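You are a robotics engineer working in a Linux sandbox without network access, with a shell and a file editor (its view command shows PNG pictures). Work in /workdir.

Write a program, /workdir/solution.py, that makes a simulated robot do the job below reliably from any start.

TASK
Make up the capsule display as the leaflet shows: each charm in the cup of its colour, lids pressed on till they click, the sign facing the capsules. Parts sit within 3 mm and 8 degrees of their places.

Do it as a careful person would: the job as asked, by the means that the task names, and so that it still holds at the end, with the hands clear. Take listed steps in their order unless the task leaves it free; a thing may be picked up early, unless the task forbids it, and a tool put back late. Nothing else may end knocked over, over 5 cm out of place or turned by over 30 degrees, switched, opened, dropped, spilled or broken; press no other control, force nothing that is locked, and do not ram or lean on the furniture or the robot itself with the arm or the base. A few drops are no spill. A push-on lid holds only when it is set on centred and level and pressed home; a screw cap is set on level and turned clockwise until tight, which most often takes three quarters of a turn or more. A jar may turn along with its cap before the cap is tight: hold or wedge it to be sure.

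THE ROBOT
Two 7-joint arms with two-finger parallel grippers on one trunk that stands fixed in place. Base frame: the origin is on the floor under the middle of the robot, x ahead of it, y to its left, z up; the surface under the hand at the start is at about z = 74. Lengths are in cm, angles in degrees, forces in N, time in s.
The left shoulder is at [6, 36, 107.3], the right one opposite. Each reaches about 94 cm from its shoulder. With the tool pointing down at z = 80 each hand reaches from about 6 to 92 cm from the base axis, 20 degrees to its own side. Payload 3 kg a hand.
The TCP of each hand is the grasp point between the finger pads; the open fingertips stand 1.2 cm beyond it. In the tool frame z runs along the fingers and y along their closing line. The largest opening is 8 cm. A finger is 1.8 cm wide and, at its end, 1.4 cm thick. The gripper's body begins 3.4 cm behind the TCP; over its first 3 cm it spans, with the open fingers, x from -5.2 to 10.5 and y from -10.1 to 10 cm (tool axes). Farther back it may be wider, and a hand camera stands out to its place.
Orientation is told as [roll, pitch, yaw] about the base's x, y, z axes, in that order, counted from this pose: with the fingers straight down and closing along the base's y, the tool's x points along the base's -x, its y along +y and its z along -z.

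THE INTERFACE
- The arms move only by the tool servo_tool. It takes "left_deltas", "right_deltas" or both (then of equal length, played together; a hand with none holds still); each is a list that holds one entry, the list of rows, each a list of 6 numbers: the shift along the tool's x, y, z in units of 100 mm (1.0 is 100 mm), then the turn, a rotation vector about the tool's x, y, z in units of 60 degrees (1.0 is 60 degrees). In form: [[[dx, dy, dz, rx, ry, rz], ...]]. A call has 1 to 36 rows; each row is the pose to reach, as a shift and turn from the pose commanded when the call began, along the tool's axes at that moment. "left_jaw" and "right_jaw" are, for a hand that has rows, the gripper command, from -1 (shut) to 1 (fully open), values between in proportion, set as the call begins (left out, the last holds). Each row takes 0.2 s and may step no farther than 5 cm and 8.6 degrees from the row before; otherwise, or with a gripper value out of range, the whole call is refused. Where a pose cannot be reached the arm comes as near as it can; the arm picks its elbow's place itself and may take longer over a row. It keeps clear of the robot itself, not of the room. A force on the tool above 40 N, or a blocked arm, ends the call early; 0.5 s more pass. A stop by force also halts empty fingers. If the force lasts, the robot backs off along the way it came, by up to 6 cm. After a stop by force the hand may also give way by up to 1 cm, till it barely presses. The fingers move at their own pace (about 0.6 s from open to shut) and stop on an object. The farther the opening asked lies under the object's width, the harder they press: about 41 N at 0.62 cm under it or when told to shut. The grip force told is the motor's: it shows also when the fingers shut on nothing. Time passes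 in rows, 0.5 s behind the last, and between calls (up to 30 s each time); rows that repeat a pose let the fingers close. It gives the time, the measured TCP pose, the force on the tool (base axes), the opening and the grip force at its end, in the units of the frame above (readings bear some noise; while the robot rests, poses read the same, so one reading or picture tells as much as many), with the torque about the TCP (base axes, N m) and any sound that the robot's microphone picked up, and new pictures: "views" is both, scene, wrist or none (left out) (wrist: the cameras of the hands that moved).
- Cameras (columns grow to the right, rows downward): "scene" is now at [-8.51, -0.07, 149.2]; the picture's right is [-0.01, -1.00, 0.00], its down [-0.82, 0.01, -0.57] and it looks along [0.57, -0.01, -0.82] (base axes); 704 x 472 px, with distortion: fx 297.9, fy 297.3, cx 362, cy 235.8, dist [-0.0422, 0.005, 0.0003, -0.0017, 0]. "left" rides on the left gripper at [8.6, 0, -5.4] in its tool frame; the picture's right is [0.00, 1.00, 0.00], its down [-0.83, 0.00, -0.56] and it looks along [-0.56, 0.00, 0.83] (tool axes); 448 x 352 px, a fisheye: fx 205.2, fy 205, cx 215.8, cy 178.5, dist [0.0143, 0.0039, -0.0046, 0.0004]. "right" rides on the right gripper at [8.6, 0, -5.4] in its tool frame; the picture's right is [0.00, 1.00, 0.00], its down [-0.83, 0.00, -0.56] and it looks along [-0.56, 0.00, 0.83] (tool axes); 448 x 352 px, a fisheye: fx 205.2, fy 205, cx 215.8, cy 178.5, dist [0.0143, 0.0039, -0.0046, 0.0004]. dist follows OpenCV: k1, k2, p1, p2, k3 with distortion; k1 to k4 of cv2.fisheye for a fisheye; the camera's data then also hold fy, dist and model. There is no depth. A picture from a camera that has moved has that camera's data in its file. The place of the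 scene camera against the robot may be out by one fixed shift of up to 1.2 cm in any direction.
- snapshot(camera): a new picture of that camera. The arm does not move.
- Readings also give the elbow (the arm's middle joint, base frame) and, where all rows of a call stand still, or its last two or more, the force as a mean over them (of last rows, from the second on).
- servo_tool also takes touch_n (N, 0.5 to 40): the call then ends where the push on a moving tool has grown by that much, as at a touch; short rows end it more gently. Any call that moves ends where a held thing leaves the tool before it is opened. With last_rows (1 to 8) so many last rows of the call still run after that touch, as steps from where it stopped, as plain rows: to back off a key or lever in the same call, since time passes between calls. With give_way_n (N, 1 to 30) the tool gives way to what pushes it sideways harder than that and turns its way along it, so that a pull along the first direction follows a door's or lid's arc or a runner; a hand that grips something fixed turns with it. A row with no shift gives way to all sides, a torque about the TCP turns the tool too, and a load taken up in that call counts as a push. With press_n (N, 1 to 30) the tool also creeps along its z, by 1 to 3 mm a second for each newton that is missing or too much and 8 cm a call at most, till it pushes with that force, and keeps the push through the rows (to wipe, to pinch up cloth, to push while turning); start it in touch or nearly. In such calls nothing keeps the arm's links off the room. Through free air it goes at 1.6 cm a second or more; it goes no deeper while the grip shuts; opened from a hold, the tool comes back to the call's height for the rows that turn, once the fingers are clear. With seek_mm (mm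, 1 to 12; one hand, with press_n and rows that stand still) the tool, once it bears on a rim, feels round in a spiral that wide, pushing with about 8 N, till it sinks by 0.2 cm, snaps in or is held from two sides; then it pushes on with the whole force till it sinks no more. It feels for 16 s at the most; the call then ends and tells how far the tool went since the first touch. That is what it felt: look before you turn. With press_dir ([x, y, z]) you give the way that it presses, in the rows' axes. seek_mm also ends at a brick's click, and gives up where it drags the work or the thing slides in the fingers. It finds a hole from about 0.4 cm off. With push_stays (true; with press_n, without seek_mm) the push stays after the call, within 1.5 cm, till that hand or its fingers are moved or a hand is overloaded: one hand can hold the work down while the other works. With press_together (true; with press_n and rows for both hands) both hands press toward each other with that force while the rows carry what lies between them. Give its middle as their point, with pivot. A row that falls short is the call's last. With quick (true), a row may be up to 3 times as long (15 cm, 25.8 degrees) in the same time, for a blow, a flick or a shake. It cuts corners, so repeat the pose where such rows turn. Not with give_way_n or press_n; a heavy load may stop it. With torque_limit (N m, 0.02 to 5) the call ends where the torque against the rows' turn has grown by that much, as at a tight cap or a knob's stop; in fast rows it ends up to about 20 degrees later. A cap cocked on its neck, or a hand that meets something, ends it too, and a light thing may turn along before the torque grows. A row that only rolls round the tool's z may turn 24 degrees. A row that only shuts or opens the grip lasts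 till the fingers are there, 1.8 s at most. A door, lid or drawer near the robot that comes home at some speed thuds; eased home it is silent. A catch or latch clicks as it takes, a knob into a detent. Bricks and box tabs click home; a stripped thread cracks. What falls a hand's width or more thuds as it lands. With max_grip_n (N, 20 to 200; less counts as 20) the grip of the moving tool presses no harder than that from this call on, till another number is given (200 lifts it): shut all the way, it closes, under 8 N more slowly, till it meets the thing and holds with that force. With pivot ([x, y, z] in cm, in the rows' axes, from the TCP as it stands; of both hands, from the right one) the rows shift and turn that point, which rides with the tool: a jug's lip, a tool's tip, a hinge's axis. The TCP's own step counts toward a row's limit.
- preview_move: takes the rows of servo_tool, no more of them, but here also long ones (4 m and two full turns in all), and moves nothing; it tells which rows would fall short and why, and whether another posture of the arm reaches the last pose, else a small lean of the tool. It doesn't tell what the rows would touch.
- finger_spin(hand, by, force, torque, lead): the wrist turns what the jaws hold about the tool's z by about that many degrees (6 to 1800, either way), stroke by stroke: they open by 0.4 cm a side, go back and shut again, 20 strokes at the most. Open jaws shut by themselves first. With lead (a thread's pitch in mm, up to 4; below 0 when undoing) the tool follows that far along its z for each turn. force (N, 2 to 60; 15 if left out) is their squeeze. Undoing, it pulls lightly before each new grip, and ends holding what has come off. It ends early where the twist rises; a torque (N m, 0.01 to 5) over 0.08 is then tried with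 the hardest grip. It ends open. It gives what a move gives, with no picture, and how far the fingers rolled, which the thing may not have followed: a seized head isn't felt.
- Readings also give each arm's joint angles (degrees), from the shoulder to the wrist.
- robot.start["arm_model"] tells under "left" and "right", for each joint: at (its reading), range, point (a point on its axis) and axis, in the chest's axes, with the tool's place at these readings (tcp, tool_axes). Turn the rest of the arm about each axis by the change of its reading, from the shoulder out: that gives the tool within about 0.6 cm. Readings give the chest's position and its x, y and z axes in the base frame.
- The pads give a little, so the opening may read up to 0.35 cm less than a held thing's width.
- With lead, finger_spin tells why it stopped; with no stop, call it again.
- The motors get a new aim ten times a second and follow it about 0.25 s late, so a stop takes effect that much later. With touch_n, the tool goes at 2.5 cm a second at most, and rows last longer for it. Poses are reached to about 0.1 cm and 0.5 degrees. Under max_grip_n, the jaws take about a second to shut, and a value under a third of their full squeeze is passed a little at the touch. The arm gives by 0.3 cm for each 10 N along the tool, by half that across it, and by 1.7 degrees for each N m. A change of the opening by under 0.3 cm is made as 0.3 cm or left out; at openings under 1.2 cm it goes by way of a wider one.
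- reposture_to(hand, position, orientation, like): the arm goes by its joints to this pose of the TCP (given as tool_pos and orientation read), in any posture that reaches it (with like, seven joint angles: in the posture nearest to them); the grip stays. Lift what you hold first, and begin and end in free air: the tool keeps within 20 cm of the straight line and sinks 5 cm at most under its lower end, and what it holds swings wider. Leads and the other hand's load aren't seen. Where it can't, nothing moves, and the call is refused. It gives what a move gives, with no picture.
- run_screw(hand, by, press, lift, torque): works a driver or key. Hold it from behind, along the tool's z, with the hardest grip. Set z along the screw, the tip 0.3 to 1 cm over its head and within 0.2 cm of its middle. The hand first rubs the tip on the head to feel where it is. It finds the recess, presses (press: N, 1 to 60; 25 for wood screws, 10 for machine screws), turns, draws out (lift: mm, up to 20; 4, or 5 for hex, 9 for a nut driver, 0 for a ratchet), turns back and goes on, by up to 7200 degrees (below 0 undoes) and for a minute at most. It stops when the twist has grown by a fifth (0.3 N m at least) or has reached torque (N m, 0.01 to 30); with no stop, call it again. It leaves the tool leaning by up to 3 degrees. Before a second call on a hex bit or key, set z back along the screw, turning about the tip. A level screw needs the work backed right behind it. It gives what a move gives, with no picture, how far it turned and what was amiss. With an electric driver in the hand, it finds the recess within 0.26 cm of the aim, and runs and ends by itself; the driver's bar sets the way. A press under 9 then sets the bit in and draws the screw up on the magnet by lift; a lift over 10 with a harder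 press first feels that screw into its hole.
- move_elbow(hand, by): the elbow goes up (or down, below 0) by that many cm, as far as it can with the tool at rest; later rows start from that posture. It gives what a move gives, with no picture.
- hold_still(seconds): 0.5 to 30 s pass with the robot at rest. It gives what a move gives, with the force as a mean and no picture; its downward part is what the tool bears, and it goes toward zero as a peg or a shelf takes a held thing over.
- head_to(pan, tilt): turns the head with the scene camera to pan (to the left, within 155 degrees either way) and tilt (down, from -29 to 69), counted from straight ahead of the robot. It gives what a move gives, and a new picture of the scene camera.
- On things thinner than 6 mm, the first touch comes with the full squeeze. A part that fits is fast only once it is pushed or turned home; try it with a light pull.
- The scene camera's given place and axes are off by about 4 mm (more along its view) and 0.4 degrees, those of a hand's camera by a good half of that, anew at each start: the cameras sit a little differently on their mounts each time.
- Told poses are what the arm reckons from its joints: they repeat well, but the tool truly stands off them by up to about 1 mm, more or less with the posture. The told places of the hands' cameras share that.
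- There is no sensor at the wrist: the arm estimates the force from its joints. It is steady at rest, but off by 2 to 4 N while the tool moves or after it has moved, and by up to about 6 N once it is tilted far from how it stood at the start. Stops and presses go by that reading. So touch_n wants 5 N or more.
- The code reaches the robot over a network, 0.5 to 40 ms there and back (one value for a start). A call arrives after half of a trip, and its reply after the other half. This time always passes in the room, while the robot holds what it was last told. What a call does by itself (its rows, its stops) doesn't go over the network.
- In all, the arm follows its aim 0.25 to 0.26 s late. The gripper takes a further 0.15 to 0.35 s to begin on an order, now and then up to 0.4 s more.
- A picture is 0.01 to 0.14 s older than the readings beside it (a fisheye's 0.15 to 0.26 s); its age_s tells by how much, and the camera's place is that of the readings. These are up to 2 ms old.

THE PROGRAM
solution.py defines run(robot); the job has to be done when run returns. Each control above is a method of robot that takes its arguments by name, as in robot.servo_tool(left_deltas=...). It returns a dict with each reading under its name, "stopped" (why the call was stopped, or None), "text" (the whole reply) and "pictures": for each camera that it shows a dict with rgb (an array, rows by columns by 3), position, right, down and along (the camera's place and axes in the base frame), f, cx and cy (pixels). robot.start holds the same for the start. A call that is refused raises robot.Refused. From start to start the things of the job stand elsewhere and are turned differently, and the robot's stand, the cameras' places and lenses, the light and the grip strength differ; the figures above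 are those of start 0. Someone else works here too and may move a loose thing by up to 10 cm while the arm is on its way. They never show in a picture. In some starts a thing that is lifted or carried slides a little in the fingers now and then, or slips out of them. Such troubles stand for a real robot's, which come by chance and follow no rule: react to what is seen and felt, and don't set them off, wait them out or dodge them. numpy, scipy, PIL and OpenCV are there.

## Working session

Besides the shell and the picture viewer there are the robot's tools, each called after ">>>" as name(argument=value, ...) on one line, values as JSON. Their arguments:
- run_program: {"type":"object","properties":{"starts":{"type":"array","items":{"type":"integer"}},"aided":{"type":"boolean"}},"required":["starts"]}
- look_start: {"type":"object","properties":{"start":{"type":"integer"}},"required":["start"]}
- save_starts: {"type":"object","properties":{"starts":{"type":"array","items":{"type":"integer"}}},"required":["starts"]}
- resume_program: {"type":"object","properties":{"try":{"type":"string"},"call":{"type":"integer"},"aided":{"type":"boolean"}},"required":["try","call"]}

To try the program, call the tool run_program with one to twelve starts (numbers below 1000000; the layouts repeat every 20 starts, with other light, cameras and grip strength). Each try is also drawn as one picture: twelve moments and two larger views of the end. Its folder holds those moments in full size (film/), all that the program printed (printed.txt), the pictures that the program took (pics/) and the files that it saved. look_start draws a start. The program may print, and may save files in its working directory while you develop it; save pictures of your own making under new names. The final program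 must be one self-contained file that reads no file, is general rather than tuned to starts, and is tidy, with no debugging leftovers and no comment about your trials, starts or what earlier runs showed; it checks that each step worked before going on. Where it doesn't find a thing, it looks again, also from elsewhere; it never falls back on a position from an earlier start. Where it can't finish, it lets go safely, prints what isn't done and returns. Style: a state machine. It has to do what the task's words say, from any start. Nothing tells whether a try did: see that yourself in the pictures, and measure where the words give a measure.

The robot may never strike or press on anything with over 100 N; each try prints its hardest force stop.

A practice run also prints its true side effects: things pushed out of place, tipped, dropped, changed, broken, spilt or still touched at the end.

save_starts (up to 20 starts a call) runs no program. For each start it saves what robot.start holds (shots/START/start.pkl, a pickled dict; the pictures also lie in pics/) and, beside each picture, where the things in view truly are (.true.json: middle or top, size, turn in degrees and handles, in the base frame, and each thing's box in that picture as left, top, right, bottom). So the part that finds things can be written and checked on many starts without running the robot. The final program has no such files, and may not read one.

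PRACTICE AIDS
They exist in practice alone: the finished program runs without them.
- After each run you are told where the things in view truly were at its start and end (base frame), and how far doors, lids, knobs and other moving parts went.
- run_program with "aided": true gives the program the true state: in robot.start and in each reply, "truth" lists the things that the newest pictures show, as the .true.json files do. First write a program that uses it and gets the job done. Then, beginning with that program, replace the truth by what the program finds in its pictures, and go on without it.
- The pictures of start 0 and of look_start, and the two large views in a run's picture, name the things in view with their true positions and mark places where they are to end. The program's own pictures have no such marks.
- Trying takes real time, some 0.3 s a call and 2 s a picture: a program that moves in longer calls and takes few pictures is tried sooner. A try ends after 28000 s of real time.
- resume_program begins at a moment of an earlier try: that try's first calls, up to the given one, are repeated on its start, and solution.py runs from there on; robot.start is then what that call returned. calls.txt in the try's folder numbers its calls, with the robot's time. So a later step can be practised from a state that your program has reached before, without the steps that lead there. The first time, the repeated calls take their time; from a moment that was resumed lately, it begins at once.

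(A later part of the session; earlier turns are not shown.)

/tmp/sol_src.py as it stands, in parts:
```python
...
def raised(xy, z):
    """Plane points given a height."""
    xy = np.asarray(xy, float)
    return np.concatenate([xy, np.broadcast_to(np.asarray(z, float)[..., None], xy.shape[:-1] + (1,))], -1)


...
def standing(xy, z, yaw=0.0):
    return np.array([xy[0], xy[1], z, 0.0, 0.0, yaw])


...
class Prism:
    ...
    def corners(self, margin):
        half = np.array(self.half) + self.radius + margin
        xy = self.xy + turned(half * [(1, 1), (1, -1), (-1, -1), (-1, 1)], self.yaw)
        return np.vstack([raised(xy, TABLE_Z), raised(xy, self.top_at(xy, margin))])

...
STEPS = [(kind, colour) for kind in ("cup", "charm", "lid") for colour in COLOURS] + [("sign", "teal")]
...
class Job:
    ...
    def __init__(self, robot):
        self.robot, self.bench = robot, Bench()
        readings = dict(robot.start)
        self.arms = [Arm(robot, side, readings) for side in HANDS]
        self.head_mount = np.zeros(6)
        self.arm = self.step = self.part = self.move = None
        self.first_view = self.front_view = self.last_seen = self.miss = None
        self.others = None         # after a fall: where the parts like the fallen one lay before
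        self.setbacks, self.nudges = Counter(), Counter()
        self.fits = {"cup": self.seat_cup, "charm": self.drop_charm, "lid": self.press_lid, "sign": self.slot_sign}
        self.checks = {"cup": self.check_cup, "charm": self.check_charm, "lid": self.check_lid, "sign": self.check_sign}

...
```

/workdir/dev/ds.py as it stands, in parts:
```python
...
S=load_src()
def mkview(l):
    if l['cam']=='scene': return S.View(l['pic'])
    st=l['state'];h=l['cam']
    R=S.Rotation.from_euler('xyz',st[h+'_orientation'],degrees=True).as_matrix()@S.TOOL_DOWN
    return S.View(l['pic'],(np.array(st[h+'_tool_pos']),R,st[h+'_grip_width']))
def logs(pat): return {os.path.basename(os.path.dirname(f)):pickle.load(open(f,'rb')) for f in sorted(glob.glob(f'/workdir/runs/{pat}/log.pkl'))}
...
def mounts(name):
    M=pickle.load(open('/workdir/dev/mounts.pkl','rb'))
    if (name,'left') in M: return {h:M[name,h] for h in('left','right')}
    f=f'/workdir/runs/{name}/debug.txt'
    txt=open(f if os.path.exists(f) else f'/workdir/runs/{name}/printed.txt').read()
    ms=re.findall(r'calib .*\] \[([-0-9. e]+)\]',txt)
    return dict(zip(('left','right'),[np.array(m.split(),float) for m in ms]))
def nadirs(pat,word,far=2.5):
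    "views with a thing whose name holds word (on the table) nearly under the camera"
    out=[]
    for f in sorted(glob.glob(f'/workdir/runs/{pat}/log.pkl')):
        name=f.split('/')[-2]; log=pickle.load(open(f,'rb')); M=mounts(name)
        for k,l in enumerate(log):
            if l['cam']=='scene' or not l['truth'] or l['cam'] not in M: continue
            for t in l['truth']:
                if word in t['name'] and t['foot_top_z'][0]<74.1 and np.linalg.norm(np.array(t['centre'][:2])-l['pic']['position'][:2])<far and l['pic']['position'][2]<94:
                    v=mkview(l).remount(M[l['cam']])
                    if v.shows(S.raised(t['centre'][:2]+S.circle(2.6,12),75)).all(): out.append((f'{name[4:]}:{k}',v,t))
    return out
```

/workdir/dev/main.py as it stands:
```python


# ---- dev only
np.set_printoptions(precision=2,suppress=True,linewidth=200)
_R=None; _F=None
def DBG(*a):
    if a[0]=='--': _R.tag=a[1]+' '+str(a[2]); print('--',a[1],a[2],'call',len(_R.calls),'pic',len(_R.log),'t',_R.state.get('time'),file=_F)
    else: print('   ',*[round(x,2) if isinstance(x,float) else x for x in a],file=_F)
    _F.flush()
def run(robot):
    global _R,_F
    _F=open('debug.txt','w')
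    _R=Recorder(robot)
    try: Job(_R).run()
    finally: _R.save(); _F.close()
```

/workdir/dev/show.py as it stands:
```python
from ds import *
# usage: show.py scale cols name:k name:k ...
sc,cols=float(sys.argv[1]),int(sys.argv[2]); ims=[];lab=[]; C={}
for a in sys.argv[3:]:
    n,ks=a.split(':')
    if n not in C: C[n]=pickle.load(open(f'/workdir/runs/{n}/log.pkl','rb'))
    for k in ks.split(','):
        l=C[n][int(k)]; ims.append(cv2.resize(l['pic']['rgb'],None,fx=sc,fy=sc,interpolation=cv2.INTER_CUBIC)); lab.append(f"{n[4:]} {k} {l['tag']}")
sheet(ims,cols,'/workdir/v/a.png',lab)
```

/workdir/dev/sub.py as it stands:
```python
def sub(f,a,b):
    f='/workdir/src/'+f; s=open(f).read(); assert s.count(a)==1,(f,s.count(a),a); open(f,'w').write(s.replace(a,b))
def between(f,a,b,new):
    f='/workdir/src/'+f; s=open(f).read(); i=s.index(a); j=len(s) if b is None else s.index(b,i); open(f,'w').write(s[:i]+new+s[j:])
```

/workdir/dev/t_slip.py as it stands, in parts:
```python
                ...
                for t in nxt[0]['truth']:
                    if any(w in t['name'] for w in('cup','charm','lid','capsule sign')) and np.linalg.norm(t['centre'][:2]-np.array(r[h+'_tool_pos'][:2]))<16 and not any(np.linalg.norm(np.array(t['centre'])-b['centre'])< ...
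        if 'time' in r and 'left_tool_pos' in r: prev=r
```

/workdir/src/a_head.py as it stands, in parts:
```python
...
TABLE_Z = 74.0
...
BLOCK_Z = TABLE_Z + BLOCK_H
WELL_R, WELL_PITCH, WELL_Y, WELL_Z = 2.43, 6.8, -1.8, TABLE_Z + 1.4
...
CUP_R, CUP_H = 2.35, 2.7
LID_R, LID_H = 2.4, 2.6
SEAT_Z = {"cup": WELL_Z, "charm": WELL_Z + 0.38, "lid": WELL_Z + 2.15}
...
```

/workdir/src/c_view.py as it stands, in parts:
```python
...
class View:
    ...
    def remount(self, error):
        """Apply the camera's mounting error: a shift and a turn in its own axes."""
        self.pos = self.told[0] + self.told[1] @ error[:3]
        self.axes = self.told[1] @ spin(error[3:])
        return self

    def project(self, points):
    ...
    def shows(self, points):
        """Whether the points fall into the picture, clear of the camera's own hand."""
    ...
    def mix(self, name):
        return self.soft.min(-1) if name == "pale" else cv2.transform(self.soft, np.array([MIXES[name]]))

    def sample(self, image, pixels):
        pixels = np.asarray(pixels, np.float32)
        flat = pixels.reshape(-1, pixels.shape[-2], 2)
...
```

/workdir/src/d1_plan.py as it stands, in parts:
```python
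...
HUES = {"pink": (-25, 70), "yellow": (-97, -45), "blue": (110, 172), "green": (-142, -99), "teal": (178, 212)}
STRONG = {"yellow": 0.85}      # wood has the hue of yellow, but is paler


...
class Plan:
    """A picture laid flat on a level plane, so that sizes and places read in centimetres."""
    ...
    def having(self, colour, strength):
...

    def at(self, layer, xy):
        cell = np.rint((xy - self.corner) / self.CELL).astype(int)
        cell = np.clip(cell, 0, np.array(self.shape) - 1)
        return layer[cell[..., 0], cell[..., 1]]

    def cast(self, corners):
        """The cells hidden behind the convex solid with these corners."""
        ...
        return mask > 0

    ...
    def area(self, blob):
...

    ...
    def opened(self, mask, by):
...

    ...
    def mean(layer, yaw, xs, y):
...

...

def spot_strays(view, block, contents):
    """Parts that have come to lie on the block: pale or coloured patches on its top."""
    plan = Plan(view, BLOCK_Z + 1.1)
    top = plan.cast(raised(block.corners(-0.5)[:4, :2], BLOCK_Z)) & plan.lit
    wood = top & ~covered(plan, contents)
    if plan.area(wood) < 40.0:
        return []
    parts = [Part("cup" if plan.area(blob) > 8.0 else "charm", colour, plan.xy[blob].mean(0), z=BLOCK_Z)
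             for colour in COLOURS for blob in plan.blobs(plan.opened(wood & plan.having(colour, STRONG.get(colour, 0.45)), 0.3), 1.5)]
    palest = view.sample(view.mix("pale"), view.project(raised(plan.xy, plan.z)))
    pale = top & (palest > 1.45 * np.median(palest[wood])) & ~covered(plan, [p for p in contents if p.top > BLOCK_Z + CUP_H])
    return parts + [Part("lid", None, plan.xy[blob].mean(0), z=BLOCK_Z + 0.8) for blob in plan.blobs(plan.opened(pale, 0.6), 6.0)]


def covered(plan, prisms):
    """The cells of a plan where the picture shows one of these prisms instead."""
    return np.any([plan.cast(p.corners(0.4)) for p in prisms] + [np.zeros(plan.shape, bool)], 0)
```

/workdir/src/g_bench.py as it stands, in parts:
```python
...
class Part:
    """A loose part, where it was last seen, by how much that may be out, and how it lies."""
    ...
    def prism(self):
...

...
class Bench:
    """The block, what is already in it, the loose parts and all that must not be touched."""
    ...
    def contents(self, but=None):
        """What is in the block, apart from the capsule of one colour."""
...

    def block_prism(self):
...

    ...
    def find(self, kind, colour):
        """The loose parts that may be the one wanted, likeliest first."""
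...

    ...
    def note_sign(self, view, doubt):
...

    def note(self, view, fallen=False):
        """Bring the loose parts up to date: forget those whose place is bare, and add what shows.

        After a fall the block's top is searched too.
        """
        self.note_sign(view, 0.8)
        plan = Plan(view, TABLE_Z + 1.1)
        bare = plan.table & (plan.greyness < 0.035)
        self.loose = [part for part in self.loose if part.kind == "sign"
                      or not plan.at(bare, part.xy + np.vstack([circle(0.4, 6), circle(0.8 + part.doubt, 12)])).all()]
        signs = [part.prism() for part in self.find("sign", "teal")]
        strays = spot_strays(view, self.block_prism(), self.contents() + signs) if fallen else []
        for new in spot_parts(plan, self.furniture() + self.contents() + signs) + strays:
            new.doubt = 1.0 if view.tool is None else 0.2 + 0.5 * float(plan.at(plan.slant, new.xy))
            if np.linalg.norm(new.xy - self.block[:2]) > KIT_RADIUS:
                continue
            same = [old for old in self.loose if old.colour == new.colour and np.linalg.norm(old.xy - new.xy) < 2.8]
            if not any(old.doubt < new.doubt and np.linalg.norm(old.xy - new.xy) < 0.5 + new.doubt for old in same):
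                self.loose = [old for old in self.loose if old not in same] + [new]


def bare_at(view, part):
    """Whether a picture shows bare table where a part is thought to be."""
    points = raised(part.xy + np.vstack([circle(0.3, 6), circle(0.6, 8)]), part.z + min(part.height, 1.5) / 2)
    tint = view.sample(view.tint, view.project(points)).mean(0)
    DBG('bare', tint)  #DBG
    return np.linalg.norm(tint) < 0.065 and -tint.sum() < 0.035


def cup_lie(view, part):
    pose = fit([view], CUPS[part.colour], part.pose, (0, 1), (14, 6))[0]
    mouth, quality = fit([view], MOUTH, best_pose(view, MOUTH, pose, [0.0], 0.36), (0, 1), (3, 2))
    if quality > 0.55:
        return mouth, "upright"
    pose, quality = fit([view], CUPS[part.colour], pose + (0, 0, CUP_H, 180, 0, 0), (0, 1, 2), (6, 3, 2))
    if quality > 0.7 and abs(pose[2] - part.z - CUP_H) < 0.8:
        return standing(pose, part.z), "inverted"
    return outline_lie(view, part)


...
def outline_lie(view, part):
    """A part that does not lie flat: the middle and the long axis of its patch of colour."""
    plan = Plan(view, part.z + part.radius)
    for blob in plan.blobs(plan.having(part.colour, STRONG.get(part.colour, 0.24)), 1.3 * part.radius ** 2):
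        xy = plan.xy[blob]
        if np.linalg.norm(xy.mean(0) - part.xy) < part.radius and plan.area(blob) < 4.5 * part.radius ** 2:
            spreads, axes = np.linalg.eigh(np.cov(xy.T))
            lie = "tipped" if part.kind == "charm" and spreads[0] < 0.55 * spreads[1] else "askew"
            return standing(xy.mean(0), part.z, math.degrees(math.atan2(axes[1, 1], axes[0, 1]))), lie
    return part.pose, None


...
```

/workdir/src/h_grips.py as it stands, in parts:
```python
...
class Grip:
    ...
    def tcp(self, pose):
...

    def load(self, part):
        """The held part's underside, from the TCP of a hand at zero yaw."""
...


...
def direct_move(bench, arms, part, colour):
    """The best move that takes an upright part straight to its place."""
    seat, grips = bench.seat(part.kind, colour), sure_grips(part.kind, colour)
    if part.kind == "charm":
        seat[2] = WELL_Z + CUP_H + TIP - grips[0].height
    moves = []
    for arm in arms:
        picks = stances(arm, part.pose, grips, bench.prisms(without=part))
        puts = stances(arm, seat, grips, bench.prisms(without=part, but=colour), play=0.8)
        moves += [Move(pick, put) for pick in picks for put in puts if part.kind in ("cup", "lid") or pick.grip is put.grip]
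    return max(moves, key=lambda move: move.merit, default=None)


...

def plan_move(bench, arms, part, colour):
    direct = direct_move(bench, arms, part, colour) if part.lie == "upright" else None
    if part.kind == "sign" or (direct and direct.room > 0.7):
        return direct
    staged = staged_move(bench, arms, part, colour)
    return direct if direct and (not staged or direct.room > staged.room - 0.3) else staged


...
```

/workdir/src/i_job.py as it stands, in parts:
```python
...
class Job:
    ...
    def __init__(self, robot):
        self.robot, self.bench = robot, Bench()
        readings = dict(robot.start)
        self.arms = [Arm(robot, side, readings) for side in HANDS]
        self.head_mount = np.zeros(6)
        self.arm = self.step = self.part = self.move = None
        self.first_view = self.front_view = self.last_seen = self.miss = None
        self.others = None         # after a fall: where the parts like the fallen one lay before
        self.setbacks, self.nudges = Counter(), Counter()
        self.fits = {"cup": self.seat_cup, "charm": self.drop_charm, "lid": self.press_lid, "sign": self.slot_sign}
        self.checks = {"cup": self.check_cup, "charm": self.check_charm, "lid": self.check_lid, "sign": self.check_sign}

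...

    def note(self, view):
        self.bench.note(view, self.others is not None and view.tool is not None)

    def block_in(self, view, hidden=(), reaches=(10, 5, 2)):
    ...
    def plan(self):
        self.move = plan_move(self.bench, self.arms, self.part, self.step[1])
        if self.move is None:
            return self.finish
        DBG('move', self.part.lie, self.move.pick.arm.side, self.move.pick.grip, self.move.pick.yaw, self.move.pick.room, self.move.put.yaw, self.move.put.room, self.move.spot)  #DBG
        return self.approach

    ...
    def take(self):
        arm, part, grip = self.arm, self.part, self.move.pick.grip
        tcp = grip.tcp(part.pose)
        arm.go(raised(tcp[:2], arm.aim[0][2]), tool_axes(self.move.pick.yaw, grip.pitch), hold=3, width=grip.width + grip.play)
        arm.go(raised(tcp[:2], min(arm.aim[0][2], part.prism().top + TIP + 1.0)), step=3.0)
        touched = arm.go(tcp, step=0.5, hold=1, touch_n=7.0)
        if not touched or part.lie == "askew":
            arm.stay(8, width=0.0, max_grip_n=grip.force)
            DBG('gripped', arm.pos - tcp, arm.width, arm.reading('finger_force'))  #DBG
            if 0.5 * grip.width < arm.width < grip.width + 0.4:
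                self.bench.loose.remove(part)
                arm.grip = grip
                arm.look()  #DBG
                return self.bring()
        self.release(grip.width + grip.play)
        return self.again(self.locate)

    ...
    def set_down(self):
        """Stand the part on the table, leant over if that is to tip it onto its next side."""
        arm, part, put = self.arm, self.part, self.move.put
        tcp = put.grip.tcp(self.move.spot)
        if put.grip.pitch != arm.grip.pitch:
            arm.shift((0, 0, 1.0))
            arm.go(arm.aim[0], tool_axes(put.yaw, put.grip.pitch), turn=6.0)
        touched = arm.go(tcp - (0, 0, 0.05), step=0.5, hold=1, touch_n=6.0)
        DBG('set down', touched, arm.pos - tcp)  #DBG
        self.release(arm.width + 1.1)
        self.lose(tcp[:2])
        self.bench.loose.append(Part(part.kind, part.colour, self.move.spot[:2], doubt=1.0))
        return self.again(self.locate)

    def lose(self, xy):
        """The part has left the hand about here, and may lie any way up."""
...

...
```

```bash
cd /workdir/dev && grep -E "move|measure" ../runs/015_start1/debug.txt | head -16 | cut -c1-190; grep -A24 "FAULT" ../runs/015_start9/debug.txt | cut -c1-190;  python show.py 0.8 4 015_start1:13,15,16,21 015_start13:13,14 015_start9:14,18; python - <<'E'
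import pickle
for n,ks in (('015_start1',(15,21,25)),('015_start13',(14,18)),('015_start9',(14,18))):
    L=pickle.load(open(f'/workdir/runs/{n}/log.pkl','rb'))
    for k in ks: print(n,k,[(t['centre'],t['tilt']) for t in L[k]['truth'] if 'cup' in t['name']][:1])
E
```

```text
    measure cup [36.92 -5.78 74.    0.    0.    0.  ] upright
    move upright left Grip(yaw=0, xy=(0, 0), height=2.7, width=4.7, force=20.0, penalty=0.0, pitch=0.0, play=1.5) 0.0 2.0 -0.89 2.0 None
    measure cup [36.89 -5.72 74.    0.    0.    0.  ] upright
    measure cup [46.83 10.14 76.5   0.    0.    0.  ] upright
    move upright left Grip(yaw=70, xy=(0, 0), height=2.7, width=4.7, force=20.0, penalty=0.0, pitch=0.0, play=1.5) 70.0 1.87 40.0 2.0 [ 30.5  13.   74.    0.    0.  -30. ]
    measure cup [46.87 10.35 76.5   0.    0.    0.  ] inverted
    measure cup [46.88 10.31 76.5   0.    0.    0.  ] inverted
    move inverted left Grip(yaw=270, xy=(0, 0), height=2.2, width=4.7, force=20.0, penalty=0.0, pitch=0.0, play=1.5) -90.0 2.0 -30.0 2.0 [32. 13. 74.  0.  0. 60.]
    measure cup [46.92 10.34 76.5   0.    0.    0.  ] inverted
    measure cup [33.27 13.01 74.    0.    0.    0.  ] inverted
    move inverted left Grip(yaw=0, xy=(0, 0), height=2.2, width=4.7, force=20.0, penalty=0.0, pitch=0.0, play=1.5) 0.0 2.0 0.0 2.0 [29.  11.5 74.   0.   0.   0. ]
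    measure cup [33.26 12.99 74.    0.    0.    0.  ] inverted
    measure cup [28.96 11.52 74.    0.    0.    0.  ] upright
    move upright left Grip(yaw=0, xy=(0, 0), height=2.7, width=4.7, force=20.0, penalty=0.0, pitch=0.0, play=1.5) 0.0 2.0 0.0 2.0 [29.  11.5 74.   0.   0.   0. ]
    measure cup [28.88 11.53 74.    0.    0.    0.  ] upright
    measure cup [28.99 11.38 74.    0.    0.    0.  ] upright
    FAULT 5.75 [51.41 20.47 80.48]
    RAISED injected
-- recover ('cup', 'pink') call 38 pic 13 t 91.2
    SETBACK 2 search
-- search ('cup', 'pink') call 39 pic 13 t 92.6
    SETBACK 3 locate
-- locate ('cup', 'pink') call 41 pic 14 t 95.4
    measure cup [  50.21   21.89   74.      0.      0.   -178.6 ] askew
-- plan ('cup', 'pink') call 43 pic 15 t 97.5
    move askew left Grip(yaw=90, xy=(0, 0), height=2.7, width=4.7, force=20.0, penalty=0.3, pitch=0, play=1.1) -88.6 0.6 -88.6 2.0 [  54.5   31.    74.     0.     0.  -178.6]
-- approach ('cup', 'pink') call 43 pic 15 t 97.5
    measure cup [  50.18   21.81   74.      0.      0.   -175.2 ] askew
    bare [1.46 0.76]
-- take ('cup', 'pink') call 47 pic 17 t 105.4
    gripped [-0.01  0.   -0.03] 4.55 17.2
-- carry ('cup', 'pink') call 52 pic 18 t 114.0
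    carried 79.5 4.55
-- set_down ('cup', 'pink') call 53 pic 18 t 117.6
    set down False [-0.04  0.01 -0.08]
    SETBACK 4 locate
-- locate ('cup', 'pink') call 56 pic 18 t 122.8
    measure cup [54.5 31.  74.   0.   0.   0. ] None
    SETBACK 5 locate
-- locate ('cup', 'pink') call 58 pic 19 t 125.2
    measure cup [54.63 28.45 74.    0.    0.    0.  ] upright
015_start1 15 [([46.9, 10.4, 77.5], 33)]
015_start1 21 [([33.2, 13.0, 75.3], 180)]
015_start1 25 [([28.8, 11.5, 75.3], 0)]
015_start13 14 [([54.7, -6.9, 77.4], 27)]
015_start13 18 [([39.5, 7.1, 75.3], 180)]
015_start9 14 [([50.2, 21.9, 76.3], 66)]
015_start9 18 [([54.7, 28.4, 75.3], 0)]
```

View /workdir/v/a.png

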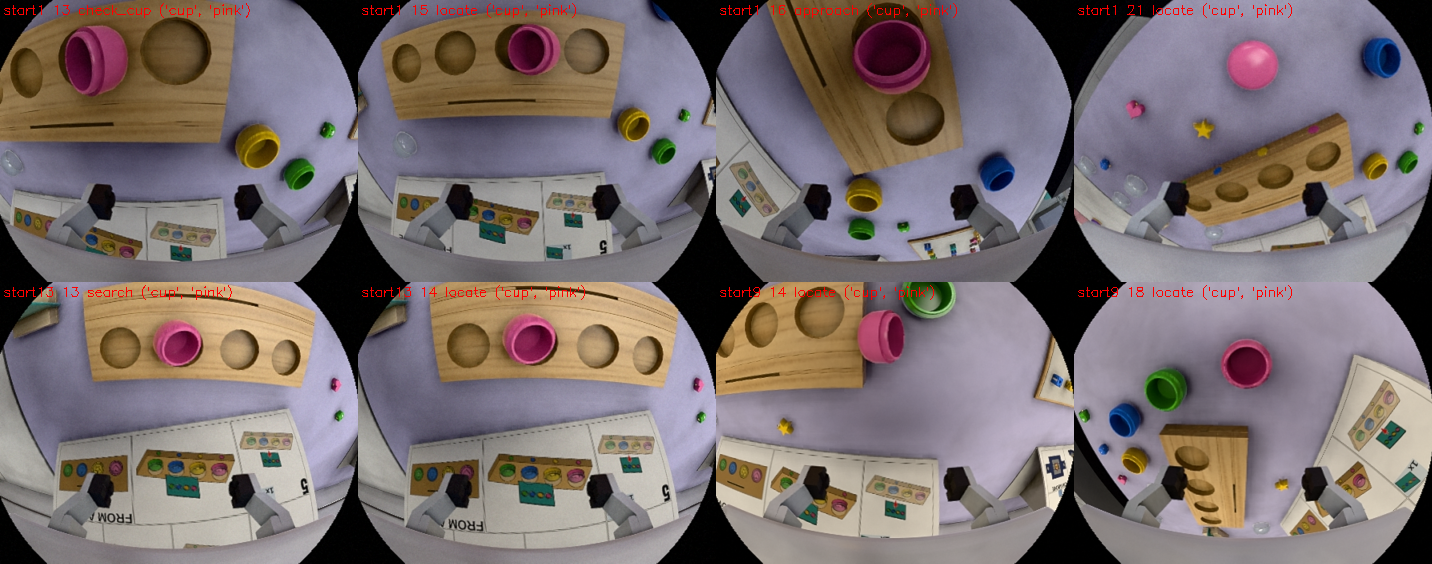

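```bash
cd /workdir/dev && cat > t_stray.py <<'E'
from ds import *
np.set_printoptions(precision=1,suppress=True,linewidth=200)
for name,log in logs(sys.argv[1]).items():
    M=mounts(name); n=0
    for k,l in enumerate(log):
        if l['cam']=='scene' or not l['truth'] or l['tag'].split()[0] not in('locate','search','check_cup','check_charm','check_lid','approach'): continue
        B=[t for t in l['truth'] if 'block' in t['name']]
        if not B: continue
        b=S.Bench(); b.block=S.standing(B[0]['centre'],74,B[0]['yaw']); step=eval(l['tag'].split(' ',1)[1])
        b.placed=set(S.STEPS[:S.STEPS.index(step)]); v=mkview(l).remount(M[l['cam']])
        if v.tool[0][2]<82: continue
        n+=1
        signs=[S.Part('sign','teal',np.array(t['centre'][:2]),t['yaw'],74.6).prism() for t in l['truth'] if t['name']=='capsule sign']
        P=S.spot_strays(v,b.block_prism(),b.contents()+signs)
        on=[t for t in l['truth'] if t['foot_top_z'][0]>74.5 and any(w in t['name'] for w in('cup','lid','charm'))]
        bad=[(p.kind,p.colour,p.xy) for p in P if not any(p.kind in t['name'] and np.linalg.norm(p.xy-t['centre'][:2])<2 for t in on)]
        if bad: print(name[4:],k,l['tag'],'false',bad)
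    print(name,n)
E
python t_stray.py '01[45]*' | cut -c1-230 | head -70
```

```text
start0 9 locate ('cup', 'pink') false [('charm', 'yellow', array([50.5, 11.8])), ('charm', 'yellow', array([50.8, 18.2])), ('charm', 'yellow', array([50.8,  5.7]))]
start0 15 locate ('cup', 'yellow') false [('charm', 'yellow', array([50.3, 12.2])), ('charm', 'yellow', array([50.6, 18.5])), ('charm', 'yellow', array([50.8,  6.6]))]
start0 21 check_cup ('cup', 'yellow') false [('lid', None, array([55.2, 26.9]))]
start0 22 locate ('cup', 'blue') false [('charm', 'yellow', array([50.8, 12.8]))]
start0 50 check_charm ('charm', 'yellow') false [('lid', None, array([48.9, 23.3]))]
014_start0 28
start2 14 check_cup ('cup', 'pink') false [('charm', 'yellow', array([56.5, 19.2])), ('charm', 'yellow', array([57.7,  6.7])), ('charm', 'yellow', array([56.9, 13.2]))]
start2 15 locate ('cup', 'yellow') false [('charm', 'yellow', array([56.8,  6.8])), ('charm', 'yellow', array([56.7, 13.3])), ('charm', 'yellow', array([56.7, 18.9]))]
start2 21 locate ('cup', 'blue') false [('charm', 'yellow', array([55.5, 13.7])), ('charm', 'yellow', array([55.4, 20.1]))]
start2 26 check_cup ('cup', 'blue') false [('lid', None, array([55.7, 15.9]))]
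start2 27 locate ('cup', 'green') false [('charm', 'yellow', array([56.9, 20.8]))]
014_start2 38
start7 9 locate ('cup', 'pink') false [('charm', 'yellow', array([ 57.4, -11.3])), ('charm', 'yellow', array([57.4, -5.2])), ('charm', 'yellow', array([58.1,  1.1]))]
start7 14 check_cup ('cup', 'pink') false [('charm', 'yellow', array([ 57.7, -12.2]))]
start7 25 check_cup ('cup', 'blue') false [('lid', None, array([55.5, -3.1])), ('lid', None, array([61.8, -0.1]))]
start7 31 check_cup ('cup', 'green') false [('lid', None, array([ 55.5, -10.2])), ('lid', None, array([62. , -2.1]))]
014_start7 35
start1 9 locate ('cup', 'pink') false [('cup', 'yellow', array([46. , -4.7])), ('charm', 'yellow', array([46.3,  2.4])), ('charm', 'yellow', array([46.2,  8.7])), ('charm', 'yellow', array([46.2, 14.9]))]
start1 13 check_cup ('cup', 'pink') false [('cup', 'yellow', array([46.6,  3. ]))]
start1 14 search ('cup', 'pink') false [('cup', 'yellow', array([46.6, -4. ])), ('cup', 'yellow', array([46.8,  2.4]))]
start1 15 locate ('cup', 'pink') false [('cup', 'yellow', array([46.6, -4.1])), ('cup', 'yellow', array([46.7,  2.4])), ('charm', 'yellow', array([46.1,  7.6])), ('lid', None, array([46. , 17.9]))]
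start1 16 approach ('cup', 'pink') false [('charm', 'yellow', array([46.5, 16.8])), ('charm', 'yellow', array([46.6,  7.4])), ('lid', None, array([48.4, 17.3]))]
start1 17 locate ('cup', 'pink') false [('charm', 'yellow', array([46.7,  7.3])), ('lid', None, array([48.7, 17.4]))]
start1 18 approach ('cup', 'pink') false [('cup', 'yellow', array([46.5, -3.3])), ('cup', 'yellow', array([46.7,  2.8])), ('charm', 'yellow', array([46.1,  7.6]))]
start1 21 locate ('cup', 'pink') false [('cup', 'yellow', array([45.9,  2.8])), ('cup', 'yellow', array([46. ,  9.3])), ('charm', 'yellow', array([46.4, 15.8])), ('charm', 'yellow', array([46.3, -3.2]))]
start1 25 locate ('cup', 'pink') false [('cup', 'yellow', array([45.6, -3.8])), ('cup', 'yellow', array([46. ,  9.1])), ('charm', 'yellow', array([46.4, 15.6]))]
start1 29 locate ('cup', 'pink') false [('charm', 'yellow', array([45.6, -3.8])), ('charm', 'yellow', array([45.7,  4.3])), ('charm', 'yellow', array([46. ,  9.1])), ('charm', 'yellow', array([46.4, 15.6]))]
start1 33 locate ('cup', 'pink') false [('charm', 'yellow', array([45.6, -4.1])), ('charm', 'yellow', array([46.3, 15.9])), ('charm', 'yellow', array([45.6,  4.4])), ('charm', 'yellow', array([46.,  9.]))]
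start1 37 locate ('cup', 'pink') false [('cup', 'yellow', array([45.5, -3.8])), ('charm', 'yellow', array([45.6,  4.5])), ('charm', 'yellow', array([46. ,  9.1])), ('charm', 'yellow', array([46.3, 15.9]))]
start1 41 locate ('cup', 'pink') false [('cup', 'yellow', array([45.6, -3.8])), ('charm', 'yellow', array([45.6,  4.3])), ('charm', 'yellow', array([46. ,  8.9])), ('charm', 'yellow', array([46.4, 15.9]))]
start1 45 locate ('cup', 'pink') false [('charm', 'yellow', array([45.6, -3.8])), ('charm', 'yellow', array([45.6,  4.4])), ('charm', 'yellow', array([46.,  9.])), ('charm', 'yellow', array([46.4, 15.7]))]
start1 49 locate ('cup', 'pink') false [('cup', 'yellow', array([45.5, -3.7])), ('charm', 'yellow', array([45.6,  4.4])), ('charm', 'yellow', array([45.9,  9.1])), ('charm', 'yellow', array([46.5, 15.7]))]
start1 53 locate ('cup', 'pink') false [('cup', 'yellow', array([45.6, -3.8])), ('charm', 'yellow', array([45.6,  4.4])), ('charm', 'yellow', array([46.,  9.])), ('charm', 'yellow', array([46.4, 15.9]))]
start1 57 locate ('cup', 'pink') false [('cup', 'yellow', array([45.6, -3.7])), ('charm', 'yellow', array([46. ,  8.9])), ('charm', 'yellow', array([46.4, 15.8]))]
start1 61 locate ('cup', 'pink') false [('cup', 'yellow', array([45.5, -3.7])), ('charm', 'yellow', array([45.7,  4.4])), ('charm', 'yellow', array([45.9,  9. ])), ('charm', 'yellow', array([46.4, 15.9]))]
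start1 65 locate ('cup', 'pink') false [('cup', 'yellow', array([45.6, -3.9])), ('charm', 'yellow', array([45.7,  4.4])), ('charm', 'yellow', array([46.1,  9. ])), ('charm', 'yellow', array([46.5, 15.8]))]
start1 69 locate ('cup', 'pink') false [('cup', 'yellow', array([45.6, -3.9])), ('charm', 'yellow', array([45.7,  4.4])), ('charm', 'yellow', array([46.,  9.])), ('charm', 'yellow', array([46.4, 15.8]))]
start1 73 locate ('cup', 'pink') false [('cup', 'yellow', array([45.6, -3.8])), ('charm', 'yellow', array([45.7,  4.4])), ('charm', 'yellow', array([46.,  9.])), ('charm', 'yellow', array([46.3, 15.9]))]
start1 77 locate ('cup', 'pink') false [('cup', 'yellow', array([45.6, -3.8])), ('charm', 'yellow', array([45.5,  4.4])), ('charm', 'yellow', array([46.,  9.])), ('charm', 'yellow', array([46.4, 15.6]))]
start1 81 locate ('cup', 'pink') false [('cup', 'yellow', array([45.6, -3.8])), ('charm', 'yellow', array([45.7,  4.4])), ('charm', 'yellow', array([46. ,  9.1])), ('charm', 'yellow', array([46.4, 15.8]))]
start1 85 locate ('cup', 'pink') false [('cup', 'yellow', array([45.7, -3.7])), ('charm', 'yellow', array([45.6,  4.4])), ('charm', 'yellow', array([46. ,  9.1])), ('charm', 'yellow', array([46.5, 15.7]))]
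start1 89 locate ('cup', 'pink') false [('cup', 'yellow', array([45.6, -3.7])), ('charm', 'yellow', array([45.7,  4.4])), ('charm', 'yellow', array([45.9,  9.1])), ('charm', 'yellow', array([46.4, 15.9]))]
start1 93 locate ('cup', 'pink') false [('cup', 'yellow', array([45.6, -3.8])), ('charm', 'yellow', array([45.7,  4.4])), ('charm', 'yellow', array([45.9,  9. ])), ('charm', 'yellow', array([46.4, 15.7]))]
015_start1 26
start13 13 search ('cup', 'pink') false [('charm', 'yellow', array([54.6,  7.7]))]
start13 14 locate ('cup', 'pink') false [('charm', 'yellow', array([54.8,  7.8]))]
start13 15 approach ('cup', 'pink') false [('charm', 'yellow', array([54.7,  6.9])), ('charm', 'yellow', array([ 55.2, -13.7])), ('charm', 'yellow', array([54.9,  1.1]))]
start13 18 locate ('cup', 'pink') false [('charm', 'yellow', array([ 54.5, -12.1])), ('charm', 'yellow', array([53.8, -6.6])), ('charm', 'yellow', array([55. ,  0.8])), ('charm', 'yellow', array([55. ,  7.4]))]
start13 22 locate ('cup', 'pink') false [('cup', 'yellow', array([ 54.3, -12.3])), ('charm', 'yellow', array([53.8, -6.4])), ('charm', 'yellow', array([54.9,  7.4])), ('charm', 'yellow', array([55. ,  1.3])), ('lid', None, array([
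start13 26 locate ('cup', 'pink') false [('charm', 'yellow', array([ 54.5, -12.2])), ('charm', 'yellow', array([53.9, -6.5])), ('charm', 'yellow', array([55.1,  1. ])), ('charm', 'yellow', array([55. ,  7.4]))]
start13 30 locate ('cup', 'pink') false [('charm', 'yellow', array([ 54.5, -12.2])), ('charm', 'yellow', array([53.9, -6.5])), ('charm', 'yellow', array([55. ,  0.8])), ('charm', 'yellow', array([55. ,  7.5]))]
start13 34 locate ('cup', 'pink') false [('charm', 'yellow', array([ 54.5, -12.2])), ('charm', 'yellow', array([53.9, -6.4])), ('charm', 'yellow', array([54.9,  0.8])), ('charm', 'yellow', array([55. ,  7.4]))]
start13 38 locate ('cup', 'pink') false [('charm', 'yellow', array([ 54.5, -12.2])), ('charm', 'yellow', array([53.9, -6.5])), ('charm', 'yellow', array([55. ,  0.9])), ('charm', 'yellow', array([55. ,  7.2]))]
start13 42 locate ('cup', 'pink') false [('charm', 'yellow', array([ 54.5, -12.2])), ('charm', 'yellow', array([53.9, -6.5])), ('charm', 'yellow', array([55.1,  0.9])), ('charm', 'yellow', array([55. ,  7.4]))]
start13 46 locate ('cup', 'pink') false [('charm', 'yellow', array([ 54.5, -12.2])), ('charm', 'yellow', array([53.9, -6.5])), ('charm', 'yellow', array([54.9,  0.7])), ('charm', 'yellow', array([55. ,  7.4]))]
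start13 50 locate ('cup', 'pink') false [('charm', 'yellow', array([ 54.5, -12.1])), ('charm', 'yellow', array([53.9, -6.5])), ('charm', 'yellow', array([55. ,  0.9])), ('charm', 'yellow', array([55. ,  7.4]))]
start13 54 locate ('cup', 'pink') false [('charm', 'yellow', array([ 54.5, -12.2])), ('charm', 'yellow', array([53.8, -6.5])), ('charm', 'yellow', array([55. ,  0.9])), ('charm', 'yellow', array([55. ,  7.4]))]
start13 58 locate ('cup', 'pink') false [('charm', 'yellow', array([ 54.5, -12.1])), ('charm', 'yellow', array([53.8, -6.5])), ('charm', 'yellow', array([55. ,  0.8])), ('charm', 'yellow', array([55. ,  7.4]))]
start13 62 locate ('cup', 'pink') false [('charm', 'yellow', array([ 54.6, -12.1])), ('charm', 'yellow', array([53.8, -6.4])), ('charm', 'yellow', array([55. ,  0.8])), ('charm', 'yellow', array([55. ,  7.4]))]
start13 66 locate ('cup', 'pink') false [('charm', 'yellow', array([ 54.5, -12.1])), ('charm', 'yellow', array([53.7, -6.5])), ('charm', 'yellow', array([54.9,  0.7])), ('charm', 'yellow', array([55. ,  7.4]))]
start13 70 locate ('cup', 'pink') false [('charm', 'yellow', array([ 54.5, -12.2])), ('charm', 'yellow', array([54. , -6.5])), ('charm', 'yellow', array([55.1,  1. ])), ('charm', 'yellow', array([55. ,  7.3]))]
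start13 74 locate ('cup', 'pink') false [('charm', 'yellow', array([ 54.5, -12.2])), ('charm', 'yellow', array([53.9, -6.5])), ('charm', 'yellow', array([54.7,  0.6])), ('charm', 'yellow', array([55. ,  7.4]))]
start13 78 locate ('cup', 'pink') false [('charm', 'yellow', array([ 54.5, -12.2])), ('charm', 'yellow', array([53.9, -6.5])), ('charm', 'yellow', array([54.8,  0.6])), ('charm', 'yellow', array([55. ,  7.3]))]
start13 82 locate ('cup', 'pink') false [('charm', 'yellow', array([ 54.5, -12.1])), ('charm', 'yellow', array([53.9, -6.5])), ('charm', 'yellow', array([54.8,  0.5])), ('charm', 'yellow', array([55. ,  7.4]))]
start13 86 locate ('cup', 'pink') false [('charm', 'yellow', array([ 54.5, -12.2])), ('charm', 'yellow', array([53.9, -6.5])), ('charm', 'yellow', array([54.8,  0.6])), ('charm', 'yellow', array([55. ,  7.3]))]
start13 90 locate ('cup', 'pink') false [('charm', 'yellow', array([ 54.5, -12.2])), ('charm', 'yellow', array([53.9, -6.6])), ('charm', 'yellow', array([54.8,  0.5])), ('charm', 'yellow', array([55. ,  7.4]))]
start13 94 locate ('cup', 'pink') false [('charm', 'yellow', array([ 54.5, -12.2])), ('charm', 'yellow', array([53.9, -6.6])), ('charm', 'yellow', array([54.7,  0.6])), ('charm', 'yellow', array([55. ,  7.4]))]
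start13 98 locate ('cup', 'pink') false [('charm', 'yellow', array([ 54.5, -12.2])), ('charm', 'yellow', array([54.1, -6.6])), ('charm', 'yellow', array([55. ,  7.3])), ('charm', 'yellow', array([55.1,  0.9]))]
015_start13 25
start9 9 locate ('cup', 'pink') false [('charm', 'yellow', array([47.2, 16.6])), ('charm', 'yellow', array([48.2, 10.8]))]
```

```bash
cd /workdir/dev && cat > /tmp/ed.py <<'E'
from sub import *
between('d1_plan.py','def spot_strays(','def covered(','''def spot_stray(view, block, contents, kind, colour):
    """A fallen part that has come to lie on the block: a pale or a coloured patch on its top."""
    plan = Plan(view, BLOCK_Z + 1.1)
    top = plan.cast(raised(block.corners(-0.5)[:4, :2], BLOCK_Z)) & plan.lit
    wood = top & ~covered(plan, contents)
    if plan.area(wood) < 40.0:
        return None
    if kind == "lid":
        paleness = plan.layer("pale") / (plan.light + 1.0)
        patch = top & (paleness > np.median(paleness[wood]) + 0.17) & ~covered(plan, [p for p in contents if p.top > CUP_TOP])
    else:
        patch = wood & plan.of_part(colour)
    blobs = plan.blobs(plan.opened(patch, 0.4), 1.5 if kind == "charm" else 6.0)
    if not blobs:
        return None
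    return Part(kind, colour, plan.xy[max(blobs, key=plan.area)].mean(0), z=BLOCK_Z + 0.8 * (kind == "lid"), doubt=0.5)


''')
sub('d1_plan.py','STRONG = {"yellow": 0.85}      # wood has the hue of yellow, but is paler\n','')
sub('d1_plan.py','''    def at(self, layer, xy):''','''    def layer(self, mix):
        return self.view.sample(self.view.mix(mix), self.view.project(raised(self.xy, self.z)))

    def of_part(self, colour):
        """The cells that have a part's colour. Wood has the hue of yellow, but is paler, or else dark."""
        if colour != "yellow":
            return ndimage.binary_fill_holes(self.having(colour, 0.4))
        wood = self.having(colour, 0.36) & ~self.having(colour, 0.85)
        level = np.median(self.layer(colour)[wood]) if wood.any() else 0.0
        return ndimage.binary_fill_holes(self.having(colour, 0.85) & (self.layer(colour) > 1.1 * level))

    def at(self, layer, xy):''')
sub('a_head.py','LID_R, LID_H','CUP_TOP = WELL_Z + CUP_H\nLID_R, LID_H')
s=open('/workdir/src/i_job.py').read().replace('WELL_Z + CUP_H','CUP_TOP'); open('/workdir/src/i_job.py','w').write(s)
s=open('/workdir/src/h_grips.py').read().replace('WELL_Z + CUP_H','CUP_TOP'); open('/workdir/src/h_grips.py','w').write(s)
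sub('d1_plan.py','p.top > CUP_TOP]','p.top > CUP_TOP + 1.0]')
sub('g_bench.py','plan.having(part.colour, STRONG.get(part.colour, 0.24))','plan.of_part(part.colour)')
between('g_bench.py','    def note(self, view, fallen','        self.note_sign(view, 0.8)','''    def note(self, view):
        """Bring the loose parts up to date: forget those whose place is bare, and add what shows."""
''')
sub('g_bench.py','''        strays = spot_strays(view, self.block_prism(), self.contents() + signs) if fallen else []
''','')
sub('g_bench.py',' + signs) + strays:',' + signs):')
sub('g_bench.py','''

def bare_at(''','''
    def note_stray(self, view, kind, colour):
        """Look for a fallen part on the block."""
        signs = [part.prism() for part in self.find("sign", "teal")]
        stray = spot_stray(view, self.block_prism(), self.contents() + signs, kind, colour)
        if stray:
            self.take_off(stray)
            self.loose.append(stray)

    def take_off(self, part):
        """Forget a part, with whatever else was noted for it."""
        self.loose = [other for other in self.loose if np.linalg.norm(other.xy - part.xy) > part.radius
                      and (other.kind == "sign" or other.z == TABLE_Z)]


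def bare_at(''')
sub('i_job.py','''        self.bench.note(view, self.others is not None and view.tool is not None)
''','''        self.bench.note(view)
        if self.others is not None and view.tool is not None and self.step[0] != "sign":
            self.bench.note_stray(view, *self.step)
''')
sub('i_job.py','''                self.bench.loose.remove(part)
''','''                self.bench.take_off(part)
''')
sub('g_bench.py','''def cup_lie(view, part):
''','''def cup_lie(view, part):
    """An upright cup shows its mouth. On the block it may lean into a well, and counts as askew."""
    if part.z > TABLE_Z:
        return outline_lie(view, part)
''')
# no endless relays
sub('h_grips.py','def plan_move(bench, arms, part, colour):','def plan_move(bench, arms, part, colour, may_stage):')
sub('h_grips.py','(direct and direct.room > 0.7):','(direct and direct.room > (0.7 if may_stage else 0.0)):')
sub('i_job.py','self.part, self.step[1])','self.part, self.step[1], not self.stagings[self.step])')
sub('i_job.py','self.setbacks, self.nudges = Counter(), Counter()','self.setbacks, self.stagings, self.nudges = Counter(), Counter(), Counter()')
sub('i_job.py','''        self.lose(tcp[:2])
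''','''        self.stagings[self.step] += 1
        self.lose(tcp[:2])
''')
E
PYTHONPATH=. python /tmp/ed.py; cat > t_stray.py <<'E'
from ds import *
np.set_printoptions(precision=1,suppress=True,linewidth=200)
from collections import Counter
for name,log in logs(sys.argv[1]).items():
    M=mounts(name); c=Counter(); ex=[]
    for k,l in enumerate(log):
        if l['cam']=='scene' or not l['truth'] or l['tag'].split()[0] not in('locate','search','check_cup','check_charm','check_lid','approach'): continue
        B=[t for t in l['truth'] if 'block' in t['name']]
        if not B: continue
        b=S.Bench(); b.block=S.standing(B[0]['centre'],74,B[0]['yaw']); step=eval(l['tag'].split(' ',1)[1])
        b.placed=set(S.STEPS[:S.STEPS.index(step)]); v=mkview(l).remount(M[l['cam']])
        if v.tool[0][2]<82 or step[0]=='sign': continue
        signs=[S.Part('sign','teal',np.array(t['centre'][:2]),t['yaw'],74.6).prism() for t in l['truth'] if t['name']=='capsule sign']
        on=[t for t in l['truth'] if t['foot_top_z'][0]>74.5 and any(w in t['name'] for w in('cup','lid','charm'))]
        for kind,col in {step,('lid',None) if step[0]=='lid' else (step[0],'yellow')}:
            p=S.spot_stray(v,b.block_prism(),b.contents()+signs,kind,col); c['n']+=1
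            if p:
                ok=any(p.kind in t['name'] and np.linalg.norm(p.xy-t['centre'][:2])<2 for t in on); c[kind,ok]+=1
                if not ok: ex.append((k,kind,col))
    print(name,dict(c),ex[:5])
E
python t_stray.py '01[45]*' | cut -c1-230
```

```text
014_start0 {'n': 52, ('cup', True): 4, ('lid', True): 6} []
014_start2 {'n': 71, ('cup', True): 4, ('lid', True): 8} []
014_start7 {'n': 65, ('cup', True): 2, ('lid', True): 8, ('lid', False): 2} [(81, 'lid', 'blue'), (81, 'lid', None)]
015_start1 {'n': 52, ('cup', True): 6} []
015_start13 {'n': 50, ('cup', True): 3} []
015_start9 {'n': 37, ('cup', True): 1} []
```

```bash
cd /workdir; ls; wc -l src/*.py dev/*.py; cat build.sh
```

```text
build.sh
dev
pics
runs
shots
solution.py
src
start0
survey.py
survey.txt
v
    57 src/a_head.py
    48 src/b_geom.py
   105 src/c_view.py
   211 src/d1_plan.py
   137 src/d2_fit.py
    50 src/d3_shapes.py
    82 src/e_room.py
   171 src/f_arm.py
   215 src/g_bench.py
   158 src/h_grips.py
   512 src/i_job.py
    36 dev/base.py
    10 dev/calls.py
    39 dev/cam.py
    75 dev/ds.py
    28 dev/e1.py
    31 dev/e2.py
    57 dev/e3.py
    23 dev/e4.py
    50 dev/e5.py
    47 dev/e_drop.py
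    23 dev/e_fault.py
    36 dev/e_flip.py
     5 dev/e_only.py
    31 dev/e_sign.py
    15 dev/main.py
    11 dev/mont.py
    31 dev/rec.py
    13 dev/rows.py
     9 dev/show.py
     4 dev/sub.py
    15 dev/t_aim.py
    13 dev/t_false.py
    15 dev/t_fl.py
    15 dev/t_hand.py
    18 dev/t_in.py
    11 dev/t_lid.py
    31 dev/t_lie.py
    19 dev/t_lu.py
    10 dev/t_ring.py
     7 dev/t_sg.py
    19 dev/t_slip.py
    31 dev/t_spot.py
    20 dev/t_stray.py
    23 dev/t_w.py
  2567 total
#!/bin/bash
cd /workdir
if [ "$1" = final ]; then cat src/*.py dev/final_tail.py | grep -v '#DBG' > solution.py; else cat src/*.py dev/rec.py dev/main.py $@ > solution.py; fi
python -c "import ast;ast.parse(open('solution.py').read())" && python -m pyflakes solution.py 2>/dev/null | head; wc -l solution.py
```

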